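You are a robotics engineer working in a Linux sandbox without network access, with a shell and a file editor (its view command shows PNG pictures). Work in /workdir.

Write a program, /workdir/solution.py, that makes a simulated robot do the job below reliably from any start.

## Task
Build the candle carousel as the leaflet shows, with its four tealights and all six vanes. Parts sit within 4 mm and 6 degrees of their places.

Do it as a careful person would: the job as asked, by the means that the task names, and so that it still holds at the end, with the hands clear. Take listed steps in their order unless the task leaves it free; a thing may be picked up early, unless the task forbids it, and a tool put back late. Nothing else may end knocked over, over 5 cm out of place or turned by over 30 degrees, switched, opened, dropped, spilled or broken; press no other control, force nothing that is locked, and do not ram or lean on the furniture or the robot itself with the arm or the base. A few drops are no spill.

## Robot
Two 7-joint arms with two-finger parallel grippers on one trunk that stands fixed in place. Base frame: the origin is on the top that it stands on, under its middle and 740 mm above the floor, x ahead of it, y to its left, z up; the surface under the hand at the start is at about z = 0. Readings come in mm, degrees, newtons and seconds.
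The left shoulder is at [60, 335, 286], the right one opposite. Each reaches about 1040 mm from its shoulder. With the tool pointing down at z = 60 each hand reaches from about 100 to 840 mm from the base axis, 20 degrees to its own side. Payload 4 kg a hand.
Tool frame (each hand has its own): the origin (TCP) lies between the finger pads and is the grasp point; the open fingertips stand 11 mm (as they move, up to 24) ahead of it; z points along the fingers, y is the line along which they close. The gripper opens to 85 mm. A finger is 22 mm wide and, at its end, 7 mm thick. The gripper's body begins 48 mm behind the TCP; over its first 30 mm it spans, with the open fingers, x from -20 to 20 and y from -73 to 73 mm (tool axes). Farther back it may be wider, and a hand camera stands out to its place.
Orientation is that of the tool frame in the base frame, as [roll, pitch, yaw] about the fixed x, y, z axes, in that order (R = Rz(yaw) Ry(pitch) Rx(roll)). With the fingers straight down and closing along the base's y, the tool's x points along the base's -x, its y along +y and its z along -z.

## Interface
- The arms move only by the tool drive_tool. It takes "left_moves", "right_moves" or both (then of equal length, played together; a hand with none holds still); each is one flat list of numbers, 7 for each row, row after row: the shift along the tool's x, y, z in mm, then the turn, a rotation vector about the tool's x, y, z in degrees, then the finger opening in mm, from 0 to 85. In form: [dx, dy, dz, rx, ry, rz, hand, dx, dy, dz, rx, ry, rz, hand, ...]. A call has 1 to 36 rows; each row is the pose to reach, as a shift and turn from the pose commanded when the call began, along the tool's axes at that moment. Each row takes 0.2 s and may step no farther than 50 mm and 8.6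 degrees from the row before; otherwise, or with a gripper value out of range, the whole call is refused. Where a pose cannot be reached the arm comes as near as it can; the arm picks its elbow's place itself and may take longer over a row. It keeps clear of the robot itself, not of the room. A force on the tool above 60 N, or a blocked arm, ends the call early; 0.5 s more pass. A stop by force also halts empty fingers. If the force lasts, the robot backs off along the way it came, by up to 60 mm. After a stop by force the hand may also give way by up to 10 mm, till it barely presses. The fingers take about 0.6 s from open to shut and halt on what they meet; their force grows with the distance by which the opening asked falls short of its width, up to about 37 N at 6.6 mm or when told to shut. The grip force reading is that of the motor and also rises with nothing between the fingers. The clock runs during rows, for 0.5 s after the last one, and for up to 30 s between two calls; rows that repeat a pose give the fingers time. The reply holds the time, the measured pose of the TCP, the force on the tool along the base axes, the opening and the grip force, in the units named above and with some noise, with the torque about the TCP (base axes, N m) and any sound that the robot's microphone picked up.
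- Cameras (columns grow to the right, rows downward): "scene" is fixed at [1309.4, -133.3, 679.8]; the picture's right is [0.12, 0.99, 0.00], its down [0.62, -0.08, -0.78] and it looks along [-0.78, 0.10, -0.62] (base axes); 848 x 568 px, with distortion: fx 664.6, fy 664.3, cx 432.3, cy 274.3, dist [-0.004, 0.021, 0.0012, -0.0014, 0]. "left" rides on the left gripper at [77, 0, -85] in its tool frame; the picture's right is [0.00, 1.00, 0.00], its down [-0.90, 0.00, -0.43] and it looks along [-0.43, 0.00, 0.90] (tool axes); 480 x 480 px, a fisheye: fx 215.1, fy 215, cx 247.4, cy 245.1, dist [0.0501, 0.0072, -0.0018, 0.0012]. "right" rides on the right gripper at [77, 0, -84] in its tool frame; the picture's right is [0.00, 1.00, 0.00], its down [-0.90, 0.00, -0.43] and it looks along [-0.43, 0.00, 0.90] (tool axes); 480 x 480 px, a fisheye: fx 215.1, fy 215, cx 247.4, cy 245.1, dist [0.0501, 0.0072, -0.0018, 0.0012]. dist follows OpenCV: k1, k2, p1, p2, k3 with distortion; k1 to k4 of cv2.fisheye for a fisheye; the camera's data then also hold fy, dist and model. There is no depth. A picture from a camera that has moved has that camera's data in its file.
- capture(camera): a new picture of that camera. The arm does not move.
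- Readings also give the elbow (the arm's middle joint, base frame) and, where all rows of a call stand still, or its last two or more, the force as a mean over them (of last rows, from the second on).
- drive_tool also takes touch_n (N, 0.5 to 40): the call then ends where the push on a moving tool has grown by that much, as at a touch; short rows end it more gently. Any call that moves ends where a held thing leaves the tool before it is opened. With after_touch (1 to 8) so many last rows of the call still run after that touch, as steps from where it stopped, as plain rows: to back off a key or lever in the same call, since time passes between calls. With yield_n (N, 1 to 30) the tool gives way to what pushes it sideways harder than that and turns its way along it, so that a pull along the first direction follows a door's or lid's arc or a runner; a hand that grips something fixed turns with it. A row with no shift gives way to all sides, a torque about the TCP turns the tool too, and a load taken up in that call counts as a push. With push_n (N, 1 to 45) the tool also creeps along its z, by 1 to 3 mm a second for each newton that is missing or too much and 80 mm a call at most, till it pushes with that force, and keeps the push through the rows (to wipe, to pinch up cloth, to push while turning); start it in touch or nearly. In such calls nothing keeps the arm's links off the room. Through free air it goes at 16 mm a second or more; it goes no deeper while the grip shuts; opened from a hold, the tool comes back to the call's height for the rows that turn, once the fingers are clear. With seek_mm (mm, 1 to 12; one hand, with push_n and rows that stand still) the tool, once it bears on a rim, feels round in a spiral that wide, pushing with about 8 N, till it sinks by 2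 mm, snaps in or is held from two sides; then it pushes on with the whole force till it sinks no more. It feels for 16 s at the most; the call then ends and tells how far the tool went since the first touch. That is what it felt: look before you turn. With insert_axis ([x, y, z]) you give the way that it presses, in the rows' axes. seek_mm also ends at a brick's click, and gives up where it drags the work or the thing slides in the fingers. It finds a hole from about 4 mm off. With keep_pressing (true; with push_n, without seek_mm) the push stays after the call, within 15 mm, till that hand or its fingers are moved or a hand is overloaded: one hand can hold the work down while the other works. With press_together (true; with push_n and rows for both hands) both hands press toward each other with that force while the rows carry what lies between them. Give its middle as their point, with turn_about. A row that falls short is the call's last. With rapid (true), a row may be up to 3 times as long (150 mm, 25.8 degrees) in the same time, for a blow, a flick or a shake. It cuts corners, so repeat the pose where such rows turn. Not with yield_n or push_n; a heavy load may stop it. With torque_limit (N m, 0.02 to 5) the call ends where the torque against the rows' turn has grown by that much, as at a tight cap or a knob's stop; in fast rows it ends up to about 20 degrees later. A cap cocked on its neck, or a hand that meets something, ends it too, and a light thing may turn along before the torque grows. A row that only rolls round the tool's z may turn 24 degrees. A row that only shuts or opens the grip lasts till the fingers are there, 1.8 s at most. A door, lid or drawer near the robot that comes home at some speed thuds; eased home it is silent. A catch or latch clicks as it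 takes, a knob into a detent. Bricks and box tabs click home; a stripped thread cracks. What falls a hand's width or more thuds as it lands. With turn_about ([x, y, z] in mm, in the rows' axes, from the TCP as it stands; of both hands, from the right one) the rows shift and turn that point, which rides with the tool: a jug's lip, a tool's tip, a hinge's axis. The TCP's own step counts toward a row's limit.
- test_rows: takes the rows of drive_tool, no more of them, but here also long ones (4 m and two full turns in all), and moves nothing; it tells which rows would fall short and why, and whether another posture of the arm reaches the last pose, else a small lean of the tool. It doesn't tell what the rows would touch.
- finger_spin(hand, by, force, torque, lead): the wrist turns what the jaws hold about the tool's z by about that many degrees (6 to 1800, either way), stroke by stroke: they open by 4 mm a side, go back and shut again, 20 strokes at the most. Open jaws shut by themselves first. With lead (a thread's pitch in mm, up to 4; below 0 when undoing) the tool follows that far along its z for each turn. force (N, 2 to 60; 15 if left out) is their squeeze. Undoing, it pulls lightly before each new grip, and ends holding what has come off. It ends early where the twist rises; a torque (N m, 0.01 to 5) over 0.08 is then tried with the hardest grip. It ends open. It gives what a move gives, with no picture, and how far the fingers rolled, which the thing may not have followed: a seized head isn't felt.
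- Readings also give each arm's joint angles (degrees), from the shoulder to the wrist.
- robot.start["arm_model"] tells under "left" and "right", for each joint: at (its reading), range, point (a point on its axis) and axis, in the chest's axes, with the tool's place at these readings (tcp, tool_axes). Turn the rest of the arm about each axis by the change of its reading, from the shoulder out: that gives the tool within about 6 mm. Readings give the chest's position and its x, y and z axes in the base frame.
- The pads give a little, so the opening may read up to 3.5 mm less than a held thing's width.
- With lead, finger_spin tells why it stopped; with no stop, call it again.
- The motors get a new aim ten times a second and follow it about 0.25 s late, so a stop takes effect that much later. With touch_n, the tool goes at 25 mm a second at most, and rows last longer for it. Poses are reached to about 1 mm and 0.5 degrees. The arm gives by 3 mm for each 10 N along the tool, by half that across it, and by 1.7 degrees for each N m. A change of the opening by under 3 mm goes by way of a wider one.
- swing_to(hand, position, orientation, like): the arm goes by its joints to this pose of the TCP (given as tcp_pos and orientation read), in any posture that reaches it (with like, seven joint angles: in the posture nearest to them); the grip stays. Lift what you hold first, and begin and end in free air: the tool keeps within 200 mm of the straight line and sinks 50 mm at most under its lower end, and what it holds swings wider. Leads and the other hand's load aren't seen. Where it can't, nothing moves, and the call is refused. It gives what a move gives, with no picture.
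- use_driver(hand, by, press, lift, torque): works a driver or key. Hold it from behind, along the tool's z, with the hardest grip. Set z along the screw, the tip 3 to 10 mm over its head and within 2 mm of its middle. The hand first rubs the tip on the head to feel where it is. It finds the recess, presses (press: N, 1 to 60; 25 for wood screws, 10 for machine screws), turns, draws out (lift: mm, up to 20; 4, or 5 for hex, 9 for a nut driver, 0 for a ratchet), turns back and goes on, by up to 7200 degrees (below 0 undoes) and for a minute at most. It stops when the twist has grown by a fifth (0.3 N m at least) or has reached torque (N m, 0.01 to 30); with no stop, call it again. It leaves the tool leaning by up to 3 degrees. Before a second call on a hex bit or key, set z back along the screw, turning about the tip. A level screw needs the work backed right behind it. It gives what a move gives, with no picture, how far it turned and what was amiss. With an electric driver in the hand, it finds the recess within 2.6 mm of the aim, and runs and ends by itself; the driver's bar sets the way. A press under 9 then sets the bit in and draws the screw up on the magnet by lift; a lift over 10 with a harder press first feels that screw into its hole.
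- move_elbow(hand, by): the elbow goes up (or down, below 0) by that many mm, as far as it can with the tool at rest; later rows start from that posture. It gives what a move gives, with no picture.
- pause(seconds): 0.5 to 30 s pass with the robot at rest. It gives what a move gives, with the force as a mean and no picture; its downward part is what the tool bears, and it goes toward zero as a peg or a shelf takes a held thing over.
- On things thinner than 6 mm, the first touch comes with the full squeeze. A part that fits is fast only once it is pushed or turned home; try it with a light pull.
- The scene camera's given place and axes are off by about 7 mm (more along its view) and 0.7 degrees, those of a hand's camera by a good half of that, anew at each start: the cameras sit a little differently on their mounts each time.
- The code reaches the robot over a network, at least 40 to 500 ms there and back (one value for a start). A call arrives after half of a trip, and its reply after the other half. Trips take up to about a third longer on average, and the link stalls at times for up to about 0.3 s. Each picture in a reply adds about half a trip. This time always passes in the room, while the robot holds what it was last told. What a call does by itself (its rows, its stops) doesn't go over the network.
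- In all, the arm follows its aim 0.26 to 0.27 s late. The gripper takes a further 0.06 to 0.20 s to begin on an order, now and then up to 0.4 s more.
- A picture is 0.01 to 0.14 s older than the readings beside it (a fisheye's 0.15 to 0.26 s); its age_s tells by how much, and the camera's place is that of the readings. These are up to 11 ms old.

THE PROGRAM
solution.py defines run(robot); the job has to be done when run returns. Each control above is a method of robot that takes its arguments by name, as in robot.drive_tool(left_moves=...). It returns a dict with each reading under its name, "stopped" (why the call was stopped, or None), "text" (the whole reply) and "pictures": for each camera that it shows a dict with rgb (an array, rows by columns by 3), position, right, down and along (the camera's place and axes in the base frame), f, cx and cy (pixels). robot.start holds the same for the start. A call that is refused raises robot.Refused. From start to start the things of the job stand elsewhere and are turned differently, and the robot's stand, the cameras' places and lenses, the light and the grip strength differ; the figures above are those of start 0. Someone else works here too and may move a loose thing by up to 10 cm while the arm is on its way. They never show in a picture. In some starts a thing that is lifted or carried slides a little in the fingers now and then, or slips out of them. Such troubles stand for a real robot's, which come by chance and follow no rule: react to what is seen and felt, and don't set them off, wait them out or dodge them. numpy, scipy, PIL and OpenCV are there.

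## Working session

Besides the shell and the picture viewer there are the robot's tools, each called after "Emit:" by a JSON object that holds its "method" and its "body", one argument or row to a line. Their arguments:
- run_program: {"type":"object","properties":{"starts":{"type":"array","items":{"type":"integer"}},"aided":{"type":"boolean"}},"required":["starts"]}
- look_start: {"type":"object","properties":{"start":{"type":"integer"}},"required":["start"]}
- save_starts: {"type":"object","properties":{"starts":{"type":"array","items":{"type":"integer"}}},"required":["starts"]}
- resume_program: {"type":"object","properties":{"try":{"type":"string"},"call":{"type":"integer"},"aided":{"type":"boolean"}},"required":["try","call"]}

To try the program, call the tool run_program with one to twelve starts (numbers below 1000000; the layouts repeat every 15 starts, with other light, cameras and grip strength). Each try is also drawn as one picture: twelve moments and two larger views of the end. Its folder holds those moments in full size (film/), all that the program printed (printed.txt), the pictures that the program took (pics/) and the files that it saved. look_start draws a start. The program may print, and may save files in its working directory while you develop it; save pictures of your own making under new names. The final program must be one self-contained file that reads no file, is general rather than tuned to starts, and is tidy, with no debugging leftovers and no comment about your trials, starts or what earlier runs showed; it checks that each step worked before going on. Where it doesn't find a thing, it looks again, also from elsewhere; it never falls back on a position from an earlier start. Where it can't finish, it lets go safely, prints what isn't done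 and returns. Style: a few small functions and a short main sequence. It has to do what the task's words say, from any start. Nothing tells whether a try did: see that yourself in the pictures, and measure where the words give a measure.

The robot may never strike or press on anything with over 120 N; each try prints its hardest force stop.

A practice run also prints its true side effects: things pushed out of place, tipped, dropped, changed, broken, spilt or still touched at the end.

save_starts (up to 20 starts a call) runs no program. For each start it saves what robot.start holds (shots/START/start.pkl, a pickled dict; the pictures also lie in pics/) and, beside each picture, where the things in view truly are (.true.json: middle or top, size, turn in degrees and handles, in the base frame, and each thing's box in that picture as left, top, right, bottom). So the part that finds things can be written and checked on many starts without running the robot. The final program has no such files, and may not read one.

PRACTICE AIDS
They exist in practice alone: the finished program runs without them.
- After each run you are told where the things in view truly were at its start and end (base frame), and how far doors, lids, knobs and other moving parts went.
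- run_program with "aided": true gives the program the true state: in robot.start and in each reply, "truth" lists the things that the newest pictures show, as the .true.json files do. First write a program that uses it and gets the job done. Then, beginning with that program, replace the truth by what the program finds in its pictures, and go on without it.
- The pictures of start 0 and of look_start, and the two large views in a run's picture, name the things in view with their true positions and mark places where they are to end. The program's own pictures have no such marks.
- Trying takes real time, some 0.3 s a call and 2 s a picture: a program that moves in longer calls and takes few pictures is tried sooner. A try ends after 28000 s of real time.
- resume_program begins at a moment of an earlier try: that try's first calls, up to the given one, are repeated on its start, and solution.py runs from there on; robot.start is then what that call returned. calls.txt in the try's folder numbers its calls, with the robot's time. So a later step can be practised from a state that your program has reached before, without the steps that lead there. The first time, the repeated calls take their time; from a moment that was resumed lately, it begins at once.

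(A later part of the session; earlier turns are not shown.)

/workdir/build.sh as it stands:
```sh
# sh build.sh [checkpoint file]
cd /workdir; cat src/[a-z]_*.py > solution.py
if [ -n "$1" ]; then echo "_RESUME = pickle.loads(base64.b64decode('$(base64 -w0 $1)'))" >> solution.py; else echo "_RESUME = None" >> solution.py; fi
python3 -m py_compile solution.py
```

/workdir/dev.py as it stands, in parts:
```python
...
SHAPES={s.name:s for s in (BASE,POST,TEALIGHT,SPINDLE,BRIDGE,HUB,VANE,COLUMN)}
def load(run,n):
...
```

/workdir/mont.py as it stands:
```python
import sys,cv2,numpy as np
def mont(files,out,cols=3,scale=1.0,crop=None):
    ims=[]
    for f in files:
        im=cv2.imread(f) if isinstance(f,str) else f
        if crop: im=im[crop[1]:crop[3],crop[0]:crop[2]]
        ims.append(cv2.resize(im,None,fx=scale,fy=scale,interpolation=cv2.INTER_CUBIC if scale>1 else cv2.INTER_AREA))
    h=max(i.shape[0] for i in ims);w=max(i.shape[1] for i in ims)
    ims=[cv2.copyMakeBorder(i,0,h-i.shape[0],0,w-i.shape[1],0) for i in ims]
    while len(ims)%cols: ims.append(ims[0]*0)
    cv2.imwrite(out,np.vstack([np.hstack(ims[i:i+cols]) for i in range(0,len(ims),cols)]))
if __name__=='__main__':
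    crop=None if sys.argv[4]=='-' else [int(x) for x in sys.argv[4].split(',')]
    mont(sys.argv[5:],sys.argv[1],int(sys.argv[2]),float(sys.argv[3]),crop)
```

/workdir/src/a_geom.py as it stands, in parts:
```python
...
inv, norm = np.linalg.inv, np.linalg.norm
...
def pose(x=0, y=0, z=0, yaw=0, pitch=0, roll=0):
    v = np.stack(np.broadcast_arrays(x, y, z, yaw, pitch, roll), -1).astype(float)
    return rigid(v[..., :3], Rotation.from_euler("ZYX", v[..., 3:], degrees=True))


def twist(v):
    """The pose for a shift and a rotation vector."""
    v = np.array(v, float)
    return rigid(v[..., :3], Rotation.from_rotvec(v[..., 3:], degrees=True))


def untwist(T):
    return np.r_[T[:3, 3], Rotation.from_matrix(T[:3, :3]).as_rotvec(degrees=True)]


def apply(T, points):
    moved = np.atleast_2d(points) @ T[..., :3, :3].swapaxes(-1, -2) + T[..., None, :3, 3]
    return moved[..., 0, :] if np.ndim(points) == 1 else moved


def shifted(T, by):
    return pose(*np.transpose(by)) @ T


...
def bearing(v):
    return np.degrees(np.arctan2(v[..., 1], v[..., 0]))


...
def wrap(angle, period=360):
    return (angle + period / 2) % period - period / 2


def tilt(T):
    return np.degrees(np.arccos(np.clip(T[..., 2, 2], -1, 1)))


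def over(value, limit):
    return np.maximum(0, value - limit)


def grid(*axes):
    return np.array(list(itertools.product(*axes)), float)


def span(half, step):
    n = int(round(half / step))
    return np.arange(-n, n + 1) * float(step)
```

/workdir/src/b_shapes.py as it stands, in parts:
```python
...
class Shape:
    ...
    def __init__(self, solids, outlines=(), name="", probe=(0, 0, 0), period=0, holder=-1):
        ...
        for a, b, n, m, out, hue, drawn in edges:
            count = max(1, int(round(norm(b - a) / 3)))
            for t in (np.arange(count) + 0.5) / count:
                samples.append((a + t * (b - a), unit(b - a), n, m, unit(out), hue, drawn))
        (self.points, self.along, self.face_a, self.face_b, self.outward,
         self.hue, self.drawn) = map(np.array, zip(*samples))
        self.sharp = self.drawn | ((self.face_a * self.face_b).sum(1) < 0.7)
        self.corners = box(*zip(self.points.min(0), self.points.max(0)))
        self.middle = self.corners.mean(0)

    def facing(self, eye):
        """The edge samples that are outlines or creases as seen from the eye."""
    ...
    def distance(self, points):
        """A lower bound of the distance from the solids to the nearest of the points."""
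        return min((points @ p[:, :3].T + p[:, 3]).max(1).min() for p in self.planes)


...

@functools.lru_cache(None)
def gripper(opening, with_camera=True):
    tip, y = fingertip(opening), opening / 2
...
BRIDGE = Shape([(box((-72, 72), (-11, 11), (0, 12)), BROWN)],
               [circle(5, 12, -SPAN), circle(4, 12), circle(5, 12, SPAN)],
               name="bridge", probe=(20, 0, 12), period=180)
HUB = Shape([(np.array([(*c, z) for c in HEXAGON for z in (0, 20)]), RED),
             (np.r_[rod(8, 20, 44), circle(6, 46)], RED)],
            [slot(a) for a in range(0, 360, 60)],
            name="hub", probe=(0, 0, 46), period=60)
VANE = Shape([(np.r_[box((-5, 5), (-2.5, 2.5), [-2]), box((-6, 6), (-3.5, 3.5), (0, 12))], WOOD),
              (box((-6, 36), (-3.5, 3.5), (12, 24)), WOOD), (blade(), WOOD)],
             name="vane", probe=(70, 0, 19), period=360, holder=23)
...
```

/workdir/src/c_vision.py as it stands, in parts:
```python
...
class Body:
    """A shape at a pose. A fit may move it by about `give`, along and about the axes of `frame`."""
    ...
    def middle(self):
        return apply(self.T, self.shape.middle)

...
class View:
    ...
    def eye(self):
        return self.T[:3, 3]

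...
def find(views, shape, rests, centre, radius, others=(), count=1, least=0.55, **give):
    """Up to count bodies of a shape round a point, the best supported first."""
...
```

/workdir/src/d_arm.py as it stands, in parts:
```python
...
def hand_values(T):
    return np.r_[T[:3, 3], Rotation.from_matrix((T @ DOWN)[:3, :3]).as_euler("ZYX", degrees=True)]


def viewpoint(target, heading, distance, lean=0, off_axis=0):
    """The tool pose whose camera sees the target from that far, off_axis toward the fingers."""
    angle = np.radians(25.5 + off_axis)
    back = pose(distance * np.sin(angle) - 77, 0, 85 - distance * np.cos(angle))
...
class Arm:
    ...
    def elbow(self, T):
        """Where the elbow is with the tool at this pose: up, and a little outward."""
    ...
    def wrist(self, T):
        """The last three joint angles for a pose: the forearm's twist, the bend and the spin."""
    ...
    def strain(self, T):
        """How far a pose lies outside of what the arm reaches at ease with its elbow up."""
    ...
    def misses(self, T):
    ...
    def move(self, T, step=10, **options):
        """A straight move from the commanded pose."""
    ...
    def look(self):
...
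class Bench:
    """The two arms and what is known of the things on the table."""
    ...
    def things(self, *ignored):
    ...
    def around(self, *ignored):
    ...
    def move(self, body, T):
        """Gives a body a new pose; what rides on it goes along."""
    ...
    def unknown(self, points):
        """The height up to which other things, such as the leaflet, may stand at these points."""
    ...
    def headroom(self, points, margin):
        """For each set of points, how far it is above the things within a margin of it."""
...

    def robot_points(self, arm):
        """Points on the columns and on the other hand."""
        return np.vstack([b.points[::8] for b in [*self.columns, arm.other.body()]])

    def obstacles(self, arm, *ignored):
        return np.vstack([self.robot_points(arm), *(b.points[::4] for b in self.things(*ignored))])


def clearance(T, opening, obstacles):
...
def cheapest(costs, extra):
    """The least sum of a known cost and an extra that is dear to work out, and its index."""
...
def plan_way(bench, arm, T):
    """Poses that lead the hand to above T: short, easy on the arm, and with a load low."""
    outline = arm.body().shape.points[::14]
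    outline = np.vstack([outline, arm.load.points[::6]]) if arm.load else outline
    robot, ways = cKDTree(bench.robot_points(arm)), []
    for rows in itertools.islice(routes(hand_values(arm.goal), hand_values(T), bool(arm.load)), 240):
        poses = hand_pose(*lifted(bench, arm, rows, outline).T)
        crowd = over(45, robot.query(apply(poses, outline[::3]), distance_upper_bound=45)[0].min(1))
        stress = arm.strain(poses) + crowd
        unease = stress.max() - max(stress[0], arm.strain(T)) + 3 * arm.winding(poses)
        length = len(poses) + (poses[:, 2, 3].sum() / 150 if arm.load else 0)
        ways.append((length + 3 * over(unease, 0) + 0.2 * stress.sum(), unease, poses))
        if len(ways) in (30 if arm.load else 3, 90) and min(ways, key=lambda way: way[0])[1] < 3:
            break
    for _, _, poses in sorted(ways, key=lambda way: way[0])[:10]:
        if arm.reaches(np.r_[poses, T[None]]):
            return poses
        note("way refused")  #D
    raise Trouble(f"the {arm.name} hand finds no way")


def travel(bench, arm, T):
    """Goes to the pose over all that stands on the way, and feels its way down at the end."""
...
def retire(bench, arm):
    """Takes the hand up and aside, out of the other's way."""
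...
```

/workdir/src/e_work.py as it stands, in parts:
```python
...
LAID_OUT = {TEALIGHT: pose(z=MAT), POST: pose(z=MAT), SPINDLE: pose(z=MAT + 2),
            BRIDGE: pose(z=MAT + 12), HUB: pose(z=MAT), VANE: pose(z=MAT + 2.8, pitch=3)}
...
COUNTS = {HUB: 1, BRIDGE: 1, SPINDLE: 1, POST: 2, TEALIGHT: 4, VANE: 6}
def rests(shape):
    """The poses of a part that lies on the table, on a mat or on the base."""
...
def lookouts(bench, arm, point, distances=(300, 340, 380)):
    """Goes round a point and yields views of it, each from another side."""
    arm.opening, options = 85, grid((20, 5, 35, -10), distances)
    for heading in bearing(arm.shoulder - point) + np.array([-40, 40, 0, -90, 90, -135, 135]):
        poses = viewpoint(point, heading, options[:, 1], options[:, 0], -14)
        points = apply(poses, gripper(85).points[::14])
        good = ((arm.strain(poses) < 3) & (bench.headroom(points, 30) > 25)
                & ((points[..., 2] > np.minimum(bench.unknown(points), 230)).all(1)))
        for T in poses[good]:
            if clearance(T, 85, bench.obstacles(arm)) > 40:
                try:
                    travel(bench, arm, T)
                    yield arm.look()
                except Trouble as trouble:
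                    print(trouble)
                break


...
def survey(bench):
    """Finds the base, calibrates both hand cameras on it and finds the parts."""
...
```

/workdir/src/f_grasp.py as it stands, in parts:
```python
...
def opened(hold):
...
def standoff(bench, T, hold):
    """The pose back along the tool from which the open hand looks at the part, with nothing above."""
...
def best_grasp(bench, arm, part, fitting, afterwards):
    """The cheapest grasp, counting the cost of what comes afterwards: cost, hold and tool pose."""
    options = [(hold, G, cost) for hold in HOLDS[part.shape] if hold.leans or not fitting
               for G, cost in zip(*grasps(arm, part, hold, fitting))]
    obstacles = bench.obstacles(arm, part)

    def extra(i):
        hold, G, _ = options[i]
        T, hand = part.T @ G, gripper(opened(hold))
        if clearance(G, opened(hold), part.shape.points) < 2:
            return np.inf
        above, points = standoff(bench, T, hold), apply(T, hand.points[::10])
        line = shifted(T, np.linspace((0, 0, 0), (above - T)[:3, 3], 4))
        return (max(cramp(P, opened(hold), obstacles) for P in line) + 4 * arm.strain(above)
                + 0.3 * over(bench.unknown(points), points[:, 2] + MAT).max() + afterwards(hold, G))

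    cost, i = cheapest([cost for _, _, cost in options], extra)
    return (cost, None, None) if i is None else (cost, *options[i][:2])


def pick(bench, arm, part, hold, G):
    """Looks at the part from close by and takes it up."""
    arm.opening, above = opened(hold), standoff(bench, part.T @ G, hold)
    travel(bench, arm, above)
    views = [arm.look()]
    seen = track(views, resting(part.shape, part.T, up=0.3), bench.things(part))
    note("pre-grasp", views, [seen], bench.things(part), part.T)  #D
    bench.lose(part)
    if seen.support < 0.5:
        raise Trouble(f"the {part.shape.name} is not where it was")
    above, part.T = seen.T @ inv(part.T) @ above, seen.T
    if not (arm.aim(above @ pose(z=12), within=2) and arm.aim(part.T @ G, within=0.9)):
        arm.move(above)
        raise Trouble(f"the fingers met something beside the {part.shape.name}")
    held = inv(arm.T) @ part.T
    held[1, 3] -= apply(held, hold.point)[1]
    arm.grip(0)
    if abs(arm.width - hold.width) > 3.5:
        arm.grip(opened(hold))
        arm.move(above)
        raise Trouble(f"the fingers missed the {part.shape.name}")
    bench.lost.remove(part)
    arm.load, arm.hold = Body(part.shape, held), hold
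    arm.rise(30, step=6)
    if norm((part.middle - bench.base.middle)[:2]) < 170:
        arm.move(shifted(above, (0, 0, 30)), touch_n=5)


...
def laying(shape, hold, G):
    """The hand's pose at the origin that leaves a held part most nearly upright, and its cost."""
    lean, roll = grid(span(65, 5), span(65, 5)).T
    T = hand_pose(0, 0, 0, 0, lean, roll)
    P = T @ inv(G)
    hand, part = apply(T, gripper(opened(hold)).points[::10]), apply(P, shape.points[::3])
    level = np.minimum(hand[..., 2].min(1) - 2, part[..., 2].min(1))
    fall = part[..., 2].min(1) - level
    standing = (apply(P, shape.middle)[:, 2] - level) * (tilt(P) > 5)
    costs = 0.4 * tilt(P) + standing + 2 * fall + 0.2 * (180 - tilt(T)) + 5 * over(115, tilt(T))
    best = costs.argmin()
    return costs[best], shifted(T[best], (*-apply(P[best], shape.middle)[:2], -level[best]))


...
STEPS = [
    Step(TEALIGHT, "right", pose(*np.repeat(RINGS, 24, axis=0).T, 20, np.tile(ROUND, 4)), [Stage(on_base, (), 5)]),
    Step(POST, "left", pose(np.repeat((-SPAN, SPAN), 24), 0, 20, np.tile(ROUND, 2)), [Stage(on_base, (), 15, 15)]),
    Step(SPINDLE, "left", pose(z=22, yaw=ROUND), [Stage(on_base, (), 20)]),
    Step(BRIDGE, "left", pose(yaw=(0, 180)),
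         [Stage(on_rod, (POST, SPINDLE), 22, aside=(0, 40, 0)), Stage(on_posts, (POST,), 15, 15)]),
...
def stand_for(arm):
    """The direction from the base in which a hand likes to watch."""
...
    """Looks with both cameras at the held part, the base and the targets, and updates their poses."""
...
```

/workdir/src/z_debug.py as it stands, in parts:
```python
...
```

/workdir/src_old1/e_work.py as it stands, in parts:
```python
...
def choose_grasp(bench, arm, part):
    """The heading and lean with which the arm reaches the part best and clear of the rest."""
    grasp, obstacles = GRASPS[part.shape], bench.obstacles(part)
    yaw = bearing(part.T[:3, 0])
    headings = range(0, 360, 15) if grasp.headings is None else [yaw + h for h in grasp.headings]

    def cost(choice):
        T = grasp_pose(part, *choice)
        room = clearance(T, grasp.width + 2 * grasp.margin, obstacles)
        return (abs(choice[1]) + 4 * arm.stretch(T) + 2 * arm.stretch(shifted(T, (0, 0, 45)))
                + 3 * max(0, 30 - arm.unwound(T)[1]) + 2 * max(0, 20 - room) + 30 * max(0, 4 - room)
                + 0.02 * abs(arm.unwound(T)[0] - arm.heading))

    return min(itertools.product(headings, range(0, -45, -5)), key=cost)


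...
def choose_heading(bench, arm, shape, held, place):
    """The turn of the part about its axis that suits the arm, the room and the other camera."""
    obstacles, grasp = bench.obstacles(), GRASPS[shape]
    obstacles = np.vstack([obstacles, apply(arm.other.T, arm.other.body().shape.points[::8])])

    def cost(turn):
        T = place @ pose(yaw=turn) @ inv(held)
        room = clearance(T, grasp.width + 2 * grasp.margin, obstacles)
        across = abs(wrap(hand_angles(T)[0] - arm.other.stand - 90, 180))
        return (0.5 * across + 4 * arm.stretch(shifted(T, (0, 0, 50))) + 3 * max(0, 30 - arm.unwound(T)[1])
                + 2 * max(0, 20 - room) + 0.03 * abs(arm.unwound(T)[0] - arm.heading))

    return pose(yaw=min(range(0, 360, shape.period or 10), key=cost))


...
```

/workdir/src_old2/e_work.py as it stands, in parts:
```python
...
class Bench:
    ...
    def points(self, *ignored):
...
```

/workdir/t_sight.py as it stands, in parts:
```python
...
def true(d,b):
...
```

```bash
    return 95 if arm.side > 0 else -50


def view_cost(heading, azimuth):
    """A second camera adds most when it looks at the working hand from ahead and aside."""
    return over(abs(abs(wrap(azimuth - heading)) - 70), 25)


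def watch(bench, arm, target, heading, avoid):
    """Parks the idle hand beside the base, facing a hand that will work at the target."""
    azimuth, lean = grid(stand_for(arm) + span(50, 5), range(-25, 0, 5)).T
    poses = viewpoint((*bench.base.middle[:2], target[2]), azimuth + 180, 275, lean, 38 + lean)
    points, obstacles = apply(poses, gripper(85).points[::14]), bench.obstacles(arm)[:, :]
    in_line = over(22, abs(wrap(azimuth - bearing(bench.base.T[:3, 0]), 180))) * (target[2] < 190)
    costs = (0.5 * abs(azimuth - stand_for(arm)) + view_cost(heading, azimuth) + 10 * arm.strain(poses)
             + 3 * in_line + lean + 2 * over(30, bench.headroom(points, 30))
             + over(bench.unknown(points), points[..., 2]).max(1)
             + over(230, norm(poses[:, :2, 3] - avoid[:2], axis=1))
             + 20 * (norm(poses[:, :3, 3] - arm.goal[:3, 3], axis=1) > 10))
    arm.opening = 85
    if arm.misses(poses[costs.argmin()]):
        travel(bench, arm, poses[costs.argmin()])


def sight(bench, arm, targets):
    """Looks with both cameras at the held part, the base and the targets, and updates their poses."""
    views, load = [arm.look(), arm.other.look()], arm.load
    part = Body(load.shape, arm.T @ load.T, IN_HAND, arm.T @ pose(*apply(load.T, arm.hold.point)))
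    known = [bench.base, *(b for b in bench.fitted if b.shape in targets)]
    seen = []
    for body in known:
        others = [part, *bench.things(body)]
        seen.append(track(views, Body(body.shape, body.T, GIVES[body.shape]), others))
        if body is bench.base and seen[0].support < 0.45:
            seen[:1] = find(views, BASE, [pose()], body.middle, 130, others) or seen
            seen[0] = Body(BASE, seen[0].T, GIVES[BASE])
        bench.move(body, seen[-1].T)
    track(views, part, bench.things())
    refine(views, [part, *seen], bench.things(*known), CAMERA_PLAY)
    note("sight", views, [part, *seen], bench.things(*known), arm.T @ load.T)  #D
    for body, fit in zip(known, seen):
        bench.move(body, fit.T)
    load.T = inv(arm.T) @ part.T


def lower(arm, T, force, beyond):
    """Goes down from over the pose T till it meets something. Returns how far above T it is."""
    arm.rise(T[2, 3] - beyond - arm.goal[2, 3], step=1.5, touch_n=force)
    return arm.T[2, 3] - T[2, 3]


def peck(arm, home, stage):
    """Lowers the part into its seat; where it meets the rim, tries again a little to the side."""
    tip = arm.load.T[:3, 3]
    for miss in (0, 0, 0.7):
        aside = miss * toward(random.uniform(0, 360))
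        if not arm.aim(shifted(home, aside + (0, 0, stage.depth + 2.5)), tip, 0.5, 5):
            note("touched in aim")  #D
            return False
        short = lower(arm, home, 2.5, 3)
        note("short %.1f, off %s" % (short, (apply(arm.T, tip) - apply(home, tip)).round(1)))  #D
        if short < stage.depth / 2 and stage.press:
            short = lower(arm, home, stage.press, 10)
            note("pressed short %.1f" % short)  #D
        if short < min(3.5, stage.depth / 2):
            return True
        arm.rise(over(stage.depth + 3, short))
    return False


def insert(bench, arm, stage, seat, waiting):
    """Sets the held part into its seat, going by what both cameras show just before."""
    def tool(aside=(0, 0, 0), up=0):
        return shifted(stage.anchor(bench) @ seat @ pose(*aside) @ inv(arm.load.T), (0, 0, up))

    for _ in range(4):
        hover = tool(stage.aside, stage.depth + 10)
        if not waiting:
            travel(bench, arm, hover)
        elif not arm.move(hover, touch_n=4):
            arm.rise(10)
        sight(bench, arm, stage.targets)
        waiting = norm((tool(stage.aside, stage.depth + 10) - hover)[:3, 3]) < 30
        if waiting and (not any(stage.aside) or arm.move(tool(up=stage.depth + 10), touch_n=4)):
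            if peck(arm, tool(), stage):
                return
            arm.rise(8)
    raise Trouble(f"the {arm.load.shape.name} does not go in")


def seated(part, place):
    slack = 5 if part.shape is TEALIGHT else 12
    return part.support > 0.45 and norm((part.T - place)[:3, 3]) < 4.5 and tilt(part.T) < slack


def fit(bench, arm, step, part, hold, G):
    """Takes a part to its seat, lets go and checks that it sits."""
    _, seat = best_seat(bench, arm, step, hold, G)
    place = step.stages[-1].anchor(bench) @ seat
    watch(bench, arm.other, apply(place, step.shape.middle), hand_values(place @ G)[3], part.middle)
    pick(bench, arm, part, hold, G)
    for i, stage in enumerate(step.stages):
        insert(bench, arm, stage, seat, waiting=i > 0)
    part, views = release(arm), [arm.look(), arm.other.look()]
    seen = track(views, Body(part.shape, part.T, np.maximum(GIVES[part.shape], (1, 1, 1, 0, 0, 0))), bench.things())
    note("released", views, [seen], bench.things(), part.T)  #D
    if not seated(seen, step.stages[-1].anchor(bench) @ seat):
        (bench.loose if seen.support > 0.6 else bench.lost).append(seen)
        raise Trouble(f"the {part.shape.name} does not sit right")
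    bench.fitted.append(seen)


def handle(bench, step, part):
    """Fits the part with the hand that suits, or else turns it so that it can be fitted next."""
    arm, plans = getattr(bench, step.hand), []
    for extra, hand, fitting in ((0, arm, True), (120, arm.other, True), (150, arm, False), (200, arm.other, False)):
        if plans and min(plan[0] for plan in plans) < extra:
            break
        cost, hold, G = best_grasp(bench, hand, part, fitting, lambda hold, G: (
            best_seat(bench, hand, step, hold, G) if fitting else laying(part.shape, hold, G))[0])
        note("plan %s %s %s cost %.0f %s" % (part.shape.name, hand.name, fitting, cost, hold and (hold.point, hand_values(G).round(), hand_values(part.T @ G).round())))  #D
        plans.append((cost + extra, hand, fitting, hold, G))
    cost, hand, fitting, hold, G = min(plans, key=lambda plan: plan[0])
    if cost > 900:
        raise Trouble(f"the {part.shape.name} lies where the hands cannot take it")
    if fitting:
        return fit(bench, hand, step, part, hold, G)
    retire(bench, hand.other)
    pick(bench, hand, part, hold, G)
    set_down(bench, hand)


def recover(bench, radius):
    """Puts down what a hand still holds and looks for the parts that were lost."""
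    for arm in bench.arms:
        if arm.load and arm.width < 1.5:
            bench.lose(Body(arm.load.shape, arm.T @ arm.load.T))
            arm.load = None
        elif arm.load:
            set_down(bench, arm)
    for part in list(bench.lost):
        seek(bench, part, radius)


def install(bench, step):
    """Fits one more part of a step, starting afresh after each trouble."""
    count = len(bench.fitted)
    for attempt in range(8):
        try:
            recover(bench, 160 + 60 * min(attempt // 2, 3))
            parts = [b for b in bench.loose if b.shape is step.shape]
            if not parts:
                raise Trouble(f"a {step.shape.name} is not to be found")
            handle(bench, step, parts[-1])
        except (Trouble, bench.left.robot.Refused) as trouble:
            print(trouble)
        if len(bench.fitted) > count:
            return
    raise Trouble(f"a {step.shape.name} could not be fitted")


def run(robot):
    bench = Bench(robot)
    try:
        survey(bench)
        for step in STEPS:
            while len(bench.placed(step.shape)) < COUNTS[step.shape]:
                install(bench, step)
        for arm in bench.arms:
            retire(bench, arm)
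    except Trouble as trouble:
        print("Not finished:", trouble)


E
python3 - <<'E'
s=open('/workdir/src/z_debug.py').read()
s=s.replace("hand_angles(pose(0, 0, 0, *r[h + '_orientation'][::-1])).round(1)","hand_values(pose(0, 0, 0, *r[h + '_orientation'][::-1]))[3:].round(1)")
s=s.replace("(BASE, POST, TEALIGHT, SPINDLE, BRIDGE, HUB, VANE)}","(BASE, POST, TEALIGHT, SPINDLE, BRIDGE, HUB, VANE, COLUMN)}")
s=s.replace("if not isinstance(v, (Arm, _Spy))})","if k not in ('arms', 'left', 'right')})")
s=s.replace("{k: v for k, v in vars(a).items() if k not in ('robot', 'readings', 'other')}","{k: v for k, v in vars(a).items() if k not in ('robot', 'readings', 'other', 'hold')}")
s=s.replace('''_fit = fit
def fit(bench, *a, **k):
    r = _fit(bench, *a, **k)''','''_install = install
def install(bench, *a, **k):
    r = _install(bench, *a, **k)''')
s=s.replace('''    _run(_Spy(robot))
    print('real time %.0f' % (time.time() - _S['t0']))''','''    try:
        _run(_Spy(robot))
    except Exception:
        import traceback; print(traceback.format_exc()[-900:])
    for _ in range(60): print()
    print('real time %.0f' % (time.time() - _S['t0']))''')
s=s.replace("            if name == 'move_elbow'","            if name == 'test_rows' and 'short' in r['text']: print('  TEST', r['text'][-190:])\n            if name == 'move_elbow'")
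s=s.replace('''class _P(pickle.Pickler):
    def persistent_id(s, o):
        if isinstance(o, Shape): return o.name
        if isinstance(o, _Spy): return 'robot'
        if isinstance(o, (Body, Arm, Bench)): return None
''','')
open('/workdir/src/z_debug.py','w').write(s)
s=open('/workdir/dev.py').read()
s=s.replace("HUB,VANE)}","HUB,VANE,COLUMN)}")
open('/workdir/dev.py','w').write(s)
E
sh build.sh; python3 -V
```

```text
Python 3.13.15
```

```bash
cd /workdir && cat > mock.py <<'E'
import dev; from dev import *
import json,sys,time
G_=vars(dev)
VERB=[0]
def note(text,*a):
    if VERB[0] and not a: print('##',text)
G_['note']=note
class Robot:
    class Refused(Exception): pass
    def __init__(s,start):
        s.start=pickle.load(open('shots/%d/start.pkl'%start,'rb'));s.r=dict(s.start);s.rows=0;s.slow=0;s.worst=[];s.strain=0
    def drive_tool(s,touch_n=None,**kw):
        (k,m),=kw.items();h=k[:-6];arm=getattr(s.b,h);m=np.reshape(m,(-1,7));assert len(m)<=36
        P=arm.goal@twist(m[:,:6]);last=arm.goal
        for T in P:
            d=untwist(inv(last)@T);assert norm(d[:3])<=50 and norm(d[3:])<=8.6,d
            s.rows+=max(1,norm(d[:3])/5) if touch_n else 1; last=T
        if not touch_n and len(P)>6:
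            ob=s.b.obstacles(arm);c=min(clearance(T,arm.opening if not arm.load else arm.hold.width,ob) for T in P[1:])
            if arm.load: c=min(c,min(arm.load.shape.distance(apply(inv(T@arm.load.T),ob)) for T in P[1:]))
            if c<10: s.worst.append((h[0],round(c),arm.load and arm.load.shape.name))
        s.strain=max(s.strain,arm.strain(P).max())
        sp=np.unwrap(np.r_[s.r[h+'_joint angles'][6],arm.wrist(P)[2]],period=360)[-1]
        if abs(sp)>180: s.worst.append(('spin',round(sp)))
        T=P[-1];s.r.update({h+'_tcp_pos':list(T[:3,3]),h+'_orientation':list(Rotation.from_matrix(T[:3,:3]).as_euler('xyz',degrees=True)),h+'_grip_width':m[-1,6] or s.w,h+'_elbow':arm.elbow(T),h+'_joint angles':[0]*6+[sp],'stopped':None})
        return s.r
    def test_rows(s,**k): return {'text':''}
    def move_elbow(s,hand,by): return {hand+'_elbow':[0,0,999]}
def _track(v,b,o=()): b.support=1;return b
_pick=pick
def pick2(bench,arm,part,hold,G): arm.robot.w=hold.width; return _pick(bench,arm,part,hold,G)
def _lower(arm,T,f,b): arm.move(T,touch_n=1);return 0
def _seek(bench,part,r):
    arm = bench.left if part.middle[1] > 0 else bench.right
    retire(bench,arm.other)
    list(itertools.islice(lookouts(bench,arm,np.array([*part.middle[:2],15]),(190,230,270,310,350)),2))
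    R=min(rests(part.shape)[::3],key=lambda R:abs(tilt(R)-tilt(part.T)))
    print('   left at tilt %.0f -> rest %.0f at'%(tilt(part.T),tilt(R)),part.middle.round())
    ax=part.T[:3,2] if tilt(R)>20 and part.shape is not VANE and part.shape is not BRIDGE else part.T[:3,0]
    T=pose(yaw=bearing(ax))@R; part.T=shifted(T,(part.middle-apply(T,part.shape.middle))*[1,1,0])
    bench.lost.remove(part);bench.loose.append(part)
G_.update(track=_track,pick=pick2,lower=_lower,sight=lambda *a:None,seek=_seek)
Arm.look=lambda s:None
def setup(start):
    r=Robot(start);b=r.b=Bench(r)
    t=json.load(open(glob.glob('shots/%d/pics/*scene*.true.json'%start)[0]));t=t if isinstance(t,list) else t['things']
    def body(x):
        sh=SHAPES[x['name'].split()[1]];T=pose(yaw=x['yaw']+30*(sh is HUB))@LAID_OUT.get(sh,pose())
        return Body(sh,shifted(T,(np.array(x['centre'])-apply(T,sh.middle))*[1,1,0]))
    B=[body(x) for x in t]
    G_['find']=lambda v,shape,*a,**k:[x for x in B if x.shape is shape]
    def cal(bench,arm):
        G_['refine']=lambda views,bodies,**k:(setattr(bodies[0],'support',1),{arm.name:np.eye(4)})[1]
        class V: T=np.eye(4)
        Arm.look=lambda s:V()
        T=bench.base.T; calibrate0(bench,arm); bench.base.T=T; return True
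    G_['calibrate']=cal
    dev.survey(b)
    return r,b
calibrate0=calibrate
if __name__=='__main__':
    VERB[0]=len(sys.argv)==2
    for st in map(int,sys.argv[1:]):
        t=time.time();r,b=setup(st);n=len(b.loose);r0=r.rows
        for step in STEPS:
            for _ in range(COUNTS[step.shape]):
                if any(x.shape is step.shape for x in b.loose): dev.install(b,step)
        for a in b.arms: retire(b,a)
        print(st,n,len(b.fitted),'rows',round(r0),round(r.rows),'strain %.0f'%r.strain,r.worst,'%.0fs'%(time.time()-t))
E
python3 mock.py 9 2>&1 | grep -v 'short' | cut -c1-220 | tail -32
```

```text
## plan tealight right True cost 23 ((0, 0, 12), array([ 0., -0., 29., 60.,  0.,  0.]), array([ 720.,  -87.,   38., -161.,    0.,    0.]))
## plan tealight right True cost 21 ((0, 0, 12), array([ 0., -0., 29., 45.,  0.,  0.]), array([ 674., -140.,   38., -176.,    0.,    0.]))
## plan tealight right True cost 27 ((0, 0, 12), array([ -0.,  -0.,  29., -60.,   0.,   0.]), array([ 628., -193.,   38.,   79.,    0.,    0.]))
## plan tealight right True cost 29 ((0, 0, 12), array([   3.,    1.,   31., -165.,  -10.,    0.]), array([ 579., -245.,   40.,  -26.,  -10.,    0.]))
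## plan post left True cost 59 ((0, 0, 114), array([ -3.,   2., 124., -30., -20.,   0.]), array([ 71., 195., 133., 105., -20.,   0.]))
## plan post left True cost 25 ((0, 0, 114), array([ -5.,   1., 124., -15., -25.,   0.]), array([125., 248., 133., 120., -25.,  -0.]))
## plan spindle left True cost 1 ((0, 0, 150), array([  0.,   0., 155., 180.,   0.,   0.]), array([137., 139., 166., -45.,   0.,   0.]))
## plan bridge left True cost 9 ((0, 0, 6), array([-0., -0., 25., -0.,  0.,  0.]), array([ 296.,  186.,   46., -135.,    0.,    0.]))
## plan hub left True cost 16 ((0, 0, 12), array([ -3.,   2.,  26., -30., -15.,  -0.]), array([239., 264.,  35., 135., -15.,   0.]))
## plan vane right True cost 1304 ((11, 0, 19), array([ -1.,  -0.,  40.,  -0., -30.,  -0.]), array([ 777., -123.,   52.,  -41.,  -27.,   -0.]))
## plan vane left True cost 572 ((11, 0, 19), array([  3.,  -0.,  40.,   0., -20.,   0.]), array([ 780., -126.,   51.,  -41.,  -17.,    0.]))
## plan vane right False cost 44 ((18, 0, 18), array([ 15.,  -0.,  26.,   0., -20.,   0.]), array([ 788., -133.,   37.,  -41.,  -17.,    0.]))
   left at tilt 0 -> rest 30 at [257.  32.  15.]
## plan vane right True cost 105 ((11, 0, 19), array([  1.,  -0.,  40.,   0., -25.,  -0.]), array([292.,   9.,  38., 177., -12., -28.]))
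## plan vane right True cost 35 ((11, 0, 19), array([ 9., -0., 38.,  0., -5., -0.]), array([ 754., -165.,   50.,  -41.,   -2.,    0.]))
## plan vane right True cost 35 ((11, 0, 19), array([11., -0., 37., -0.,  0.,  0.]), array([ 725., -200.,   49.,  -41.,    3.,    0.]))
## plan vane right True cost 43 ((11, 0, 19), array([11., -0., 37., -0.,  0.,  0.]), array([ 695., -235.,   49.,  -41.,    3.,    0.]))
## plan vane right True cost 48 ((11, 0, 19), array([11., -0., 37., -0.,  0.,  0.]), array([ 665., -270.,   49.,  -41.,    3.,    0.]))
## plan vane right True cost 59 ((11, 0, 19), array([11., -0., 37., -0.,  0.,  0.]), array([ 635., -305.,   49.,  -41.,    3.,    0.]))
9 15 15 rows 307 2030 strain 9 [('l', 9, None), ('l', 1, 'post'), ('l', -9, None), ('r', 10, None)] 40s
```

```bash
cd /workdir && python3 - <<'E'
s=open('src/d_arm.py').read()
s=s.replace('''    def robot_points(self, arm):
        """Points on the columns and on the other hand."""
        return np.vstack([b.points[::8] for b in [*self.columns, arm.other.body()]])

    def obstacles(self, arm, *ignored):
        return np.vstack([self.robot_points(arm), *(b.points[::4] for b in self.things(*ignored))])
''','''    def robot_points(self, arm):
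        """Points on the columns and on the other hand."""
        return np.vstack([b.points[::8] for b in [*self.columns, arm.other.body()]])

    def obstacles(self, *ignored):
        return np.vstack([b.points[::9 if b in self.columns else 4] for b in self.around(*ignored)])
''')
open('src/d_arm.py','w').write(s)
s=open('src/e_work.py').read()
s=s.replace("clearance(T, 85, bench.obstacles(arm)) > 40","clearance(T, 85, bench.robot_points(arm)) > 40")
open('src/e_work.py','w').write(s)
s=open('src/f_grasp.py').read()
s=s.replace("bench.obstacles(arm, part)","bench.obstacles(part)").replace("points, obstacles = apply(poses, gripper(85).points[::14]), bench.obstacles(arm)[:, :]","points = apply(poses, gripper(85).points[::14])").replace("bench.obstacles(arm)","bench.obstacles()")
open('src/f_grasp.py','w').write(s)
s=open('mock.py').read()
a=s.index("            ob=s.b.obstacles(arm)");b=s.index("        s.strain=max")
s=s[:a]+'''            for o in s.b.around()+[arm.other.body()]:
                ob=o.points[::3];cs=[clearance(T,arm.opening if not arm.load else arm.hold.width,ob) for T in P[1:]]
                if arm.load: cs=np.minimum(cs,[arm.load.shape.distance(apply(inv(T@arm.load.T),ob)) for T in P[1:]])
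                if min(cs)<10: s.worst.append('%s%s %d %s row%d/%d n%d'%(h[0],arm.load.shape.name if arm.load else '',min(cs),o.shape.name or 'hand',np.argmin(cs)+1,len(P),len(s.b.fitted)))
'''+s[b:]
open('mock.py','w').write(s)
E
(python3 mock.py 9 1 2 3 4 5 6 > m1.txt 2>&1 &  python3 mock.py 7 8 0 10 11 12 13 14 > m2.txt 2>&1; wait); cat m1.txt m2.txt | cut -c1-300
```

```text
9 15 15 rows 307 1784 strain 9 ['rtealight -1 hand row13/14 n1', 'l 8 spindle row5/13 n4'] 33s
1 15 15 rows 303 1663 strain 9 ['rtealight -5 hand row10/11 n2'] 40s
2 15 15 rows 299 1713 strain 9 ['rtealight -4 hand row12/13 n2', 'l 5 spindle row12/14 n4', 'l 6 spindle row4/14 n4', 'lpost 9 hand row10/11 n4', 'l -1 hand row7/10 n4'] 35s
3 15 15 rows 305 1746 strain 9 ['rtealight -5 hand row13/14 n0'] 31s
4 15 15 rows 304 1769 strain 8 ['rtealight -8 hand row14/15 n0', 'r 0 hand row8/15 n1'] 39s
5 15 15 rows 305 1733 strain 10 ['rtealight 1 hand row13/14 n3', 'l 6 spindle row5/13 n4', 'lpost 7 hand row13/14 n4', 'l 1 hand row7/10 n4'] 41s
6 15 15 rows 305 1691 strain 9 ['rtealight -3 hand row17/18 n2', 'l 6 spindle row5/13 n4'] 36s
7 15 15 rows 304 1717 strain 9 ['rtealight -5 hand row10/11 n1', 'lpost 9 hand row17/18 n4', 'l 1 hand row6/10 n4'] 38s
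8 15 15 rows 303 1733 strain 9 ['rtealight -3 hand row17/18 n3', 'l 8 hand row11/14 n13'] 36s
0 15 15 rows 305 1770 strain 9 ['rtealight -2 hand row17/18 n2', 'l 3 spindle row4/13 n4'] 36s
10 15 15 rows 312 1708 strain 9 ['rtealight 4 hand row11/12 n3', 'lpost 6 hand row18/19 n4', 'l 1 hand row6/10 n4'] 30s
11 15 15 rows 304 1791 strain 10 ['rtealight 2 hand row12/13 n0', 'l 9 spindle row4/16 n4', 'lpost 7 hand row15/16 n4', 'l 1 hand row6/10 n4', 'lbridge 9 hand row10/11 n7'] 39s
12 15 15 rows 304 1771 strain 8 ['rtealight 0 hand row13/14 n0', 'l 5 hand row7/10 n4'] 32s
13 15 15 rows 304 1666 strain 9 ['rtealight -6 hand row12/13 n2', 'l 4 spindle row4/13 n4'] 38s
14 15 15 rows 288 1838 strain 9 ['rtealight -3 hand row15/16 n3', 'r -11 hand row8/16 n4', 'l 3 spindle row5/13 n4', 'lpost 4 hand row14/15 n4', 'l 0 hand row4/10 n4'] 39s
```

```bash
cd /workdir && python3 - <<'E'
import re
s=open('src/b_shapes.py').read()
s=s.replace('''        self.middle = self.corners.mean(0)
''','''        self.middle = self.corners.mean(0)
        self.outline = np.vstack([c[::1 + len(c) // 30] for c, _ in solids] + [self.points[::60]])
''')
s=s.replace("@functools.lru_cache(None)\ndef gripper","@functools.cache\ndef gripper")
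open('src/b_shapes.py','w').write(s)
for f in ('d_arm','e_work','f_grasp'):
    s=open('src/%s.py'%f).read()
    s=re.sub(r"gripper\(((?:opened\(hold\))|85)\)\.points\[::\d+\]",r"gripper(\1).outline",s)
    s=s.replace("hand.points[::10]","hand.outline").replace("shape.points[::3]","shape.outline")
    s=s.replace('''    outline = arm.body().shape.points[::14]
    outline = np.vstack([outline, arm.load.points[::6]]) if arm.load else outline
''','''    second = apply(arm.load.T, arm.load.shape.outline) if arm.load else gripper(round(arm.opening)).outline
    outline = np.vstack([arm.body().shape.outline, second])
''')
    s=s.replace('''def watch(bench, arm, target, heading, avoid):
    """Parks the idle hand beside the base, facing a hand that will work at the target."""
    azimuth, lean = grid(stand_for(arm) + span(50, 5), range(-25, 0, 5)).T
    poses = viewpoint((*bench.base.middle[:2], target[2]), azimuth + 180, 275, lean, 38 + lean)
''','''def watch(bench, arm, height, work, part):
    """Parks the idle hand beside the base, to see that height while the other hand works at a pose."""
    azimuth, lean, distance = grid(stand_for(arm) + span(50, 5), range(-25, 0, 5), (275, 305, 335)).T
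    poses = viewpoint((*bench.base.middle[:2], height), azimuth + 180, distance, lean, 38 + lean)
''')
    a=s.find("    in_line = over(22");b=s.find("def sight(")
    if a>0: s=s[:a]+'''    in_line = over(22, abs(wrap(azimuth - bearing(bench.base.T[:3, 0]), 180))) * (height < 190)
    costs = (0.5 * abs(azimuth - stand_for(arm)) + view_cost(hand_values(work)[3], azimuth) + 3 * in_line
             + 10 * arm.strain(poses) + over(lean, -25) + 0.3 * over(distance, 275)
             + 2 * over(30, bench.headroom(points, 30)) + over(bench.unknown(points), points[..., 2]).max(1)
             + 2 * over(230, norm((poses[:, :3, 3] - part.middle)[:, :2], axis=1))
             + 20 * (norm(poses[:, :3, 3] - arm.goal[:3, 3], axis=1) > 10))
    worker = apply(shifted(work, [(0, 0, 0), (0, 0, 50), (0, 0, 100)]), gripper(70).outline).reshape(-1, 3)
    T = poses[cheapest(costs, lambda i: 3 * over(45, clearance(poses[i], 85, worker)))[1]]
    arm.opening = 85
    if arm.misses(T):
        travel(bench, arm, T)


'''+s[b:]
    s=s.replace("watch(bench, arm.other, apply(place, step.shape.middle), hand_values(place @ G)[3], part.middle)","watch(bench, arm.other, apply(place, step.shape.middle)[2], place @ G, part)")
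    open('src/%s.py'%f,'w').write(s)
E
(python3 mock.py 9 1 2 3 4  > m1.txt 2>&1 &  python3 mock.py 7 8 0 10 14 > m2.txt 2>&1; wait); cat m1.txt m2.txt | cut -c1-300
```

```text
9 15 15 rows 309 1897 strain 9 ['l -6 hand row9/15 n13', 'l 6 hand row1/15 n13'] 29s
1 15 15 rows 305 1761 strain 9 [] 28s
2 15 15 rows 302 1777 strain 9 ['l -4 hand row9/10 n3'] 23s
3 15 15 rows 306 1822 strain 9 [] 28s
4 15 15 rows 304 1844 strain 9 ['l -5 hand row14/15 n1', 'r 0 hand row6/7 n5'] 30s
7 15 15 rows 305 1813 strain 9 ['l -2 hand row9/10 n2'] 25s
8 15 15 rows 304 1862 strain 9 [] 26s
0 15 15 rows 306 1817 strain 9 ['l -2 hand row9/10 n3'] 26s
10 15 15 rows 309 1806 strain 9 [] 22s
14 15 15 rows 291 1784 strain 9 [] 27s
```

```bash
cd /workdir && python3 - <<'E'
s=open('src/f_grasp.py').read()
s=s.replace('''def pick(bench, arm, part, hold, G):
    """Looks at the part from close by and takes it up."""
    arm.opening, above = opened(hold), standoff(bench, part.T @ G, hold)
    travel(bench, arm, above)
    views = [arm.look()]
''','''def approach(bench, arm, part, hold, G):
    if norm((arm.other.T[:3, 3] - part.middle)[:2]) < 200:
        retire(bench, arm.other)
    arm.opening = opened(hold)
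    travel(bench, arm, standoff(bench, part.T @ G, hold))


def pick(bench, arm, part, hold, G):
    """Looks at the part from the standoff and takes it up."""
    views, above = [arm.look()], arm.goal
''')
s=s.replace('''    watch(bench, arm.other, apply(place''','''    approach(bench, arm, part, hold, G)
    watch(bench, arm.other, apply(place''')
s=s.replace('''    retire(bench, hand.other)
    pick(bench, hand, part, hold, G)''','''    retire(bench, hand.other)
    approach(bench, hand, part, hold, G)
    pick(bench, hand, part, hold, G)''')
open('src/f_grasp.py','w').write(s)
E
(python3 mock.py 9 1 2 3 4  > m1.txt 2>&1 &  python3 mock.py 7 8 0 10 14 > m2.txt 2>&1; wait); cat m1.txt m2.txt | cut -c1-300; sh build.sh
```

```text
9 15 15 rows 309 1894 strain 9 [] 24s
1 15 15 rows 305 1771 strain 9 [] 23s
2 15 15 rows 301 1784 strain 9 [] 21s
3 15 15 rows 305 1773 strain 9 [] 22s
4 15 15 rows 305 1788 strain 8 [] 25s
7 15 15 rows 305 1756 strain 10 [] 26s
8 15 15 rows 304 1845 strain 9 [] 22s
0 15 15 rows 306 1866 strain 9 [] 22s
10 15 15 rows 309 1710 strain 9 [] 20s
14 15 15 rows 291 1823 strain 9 [] 25s
```

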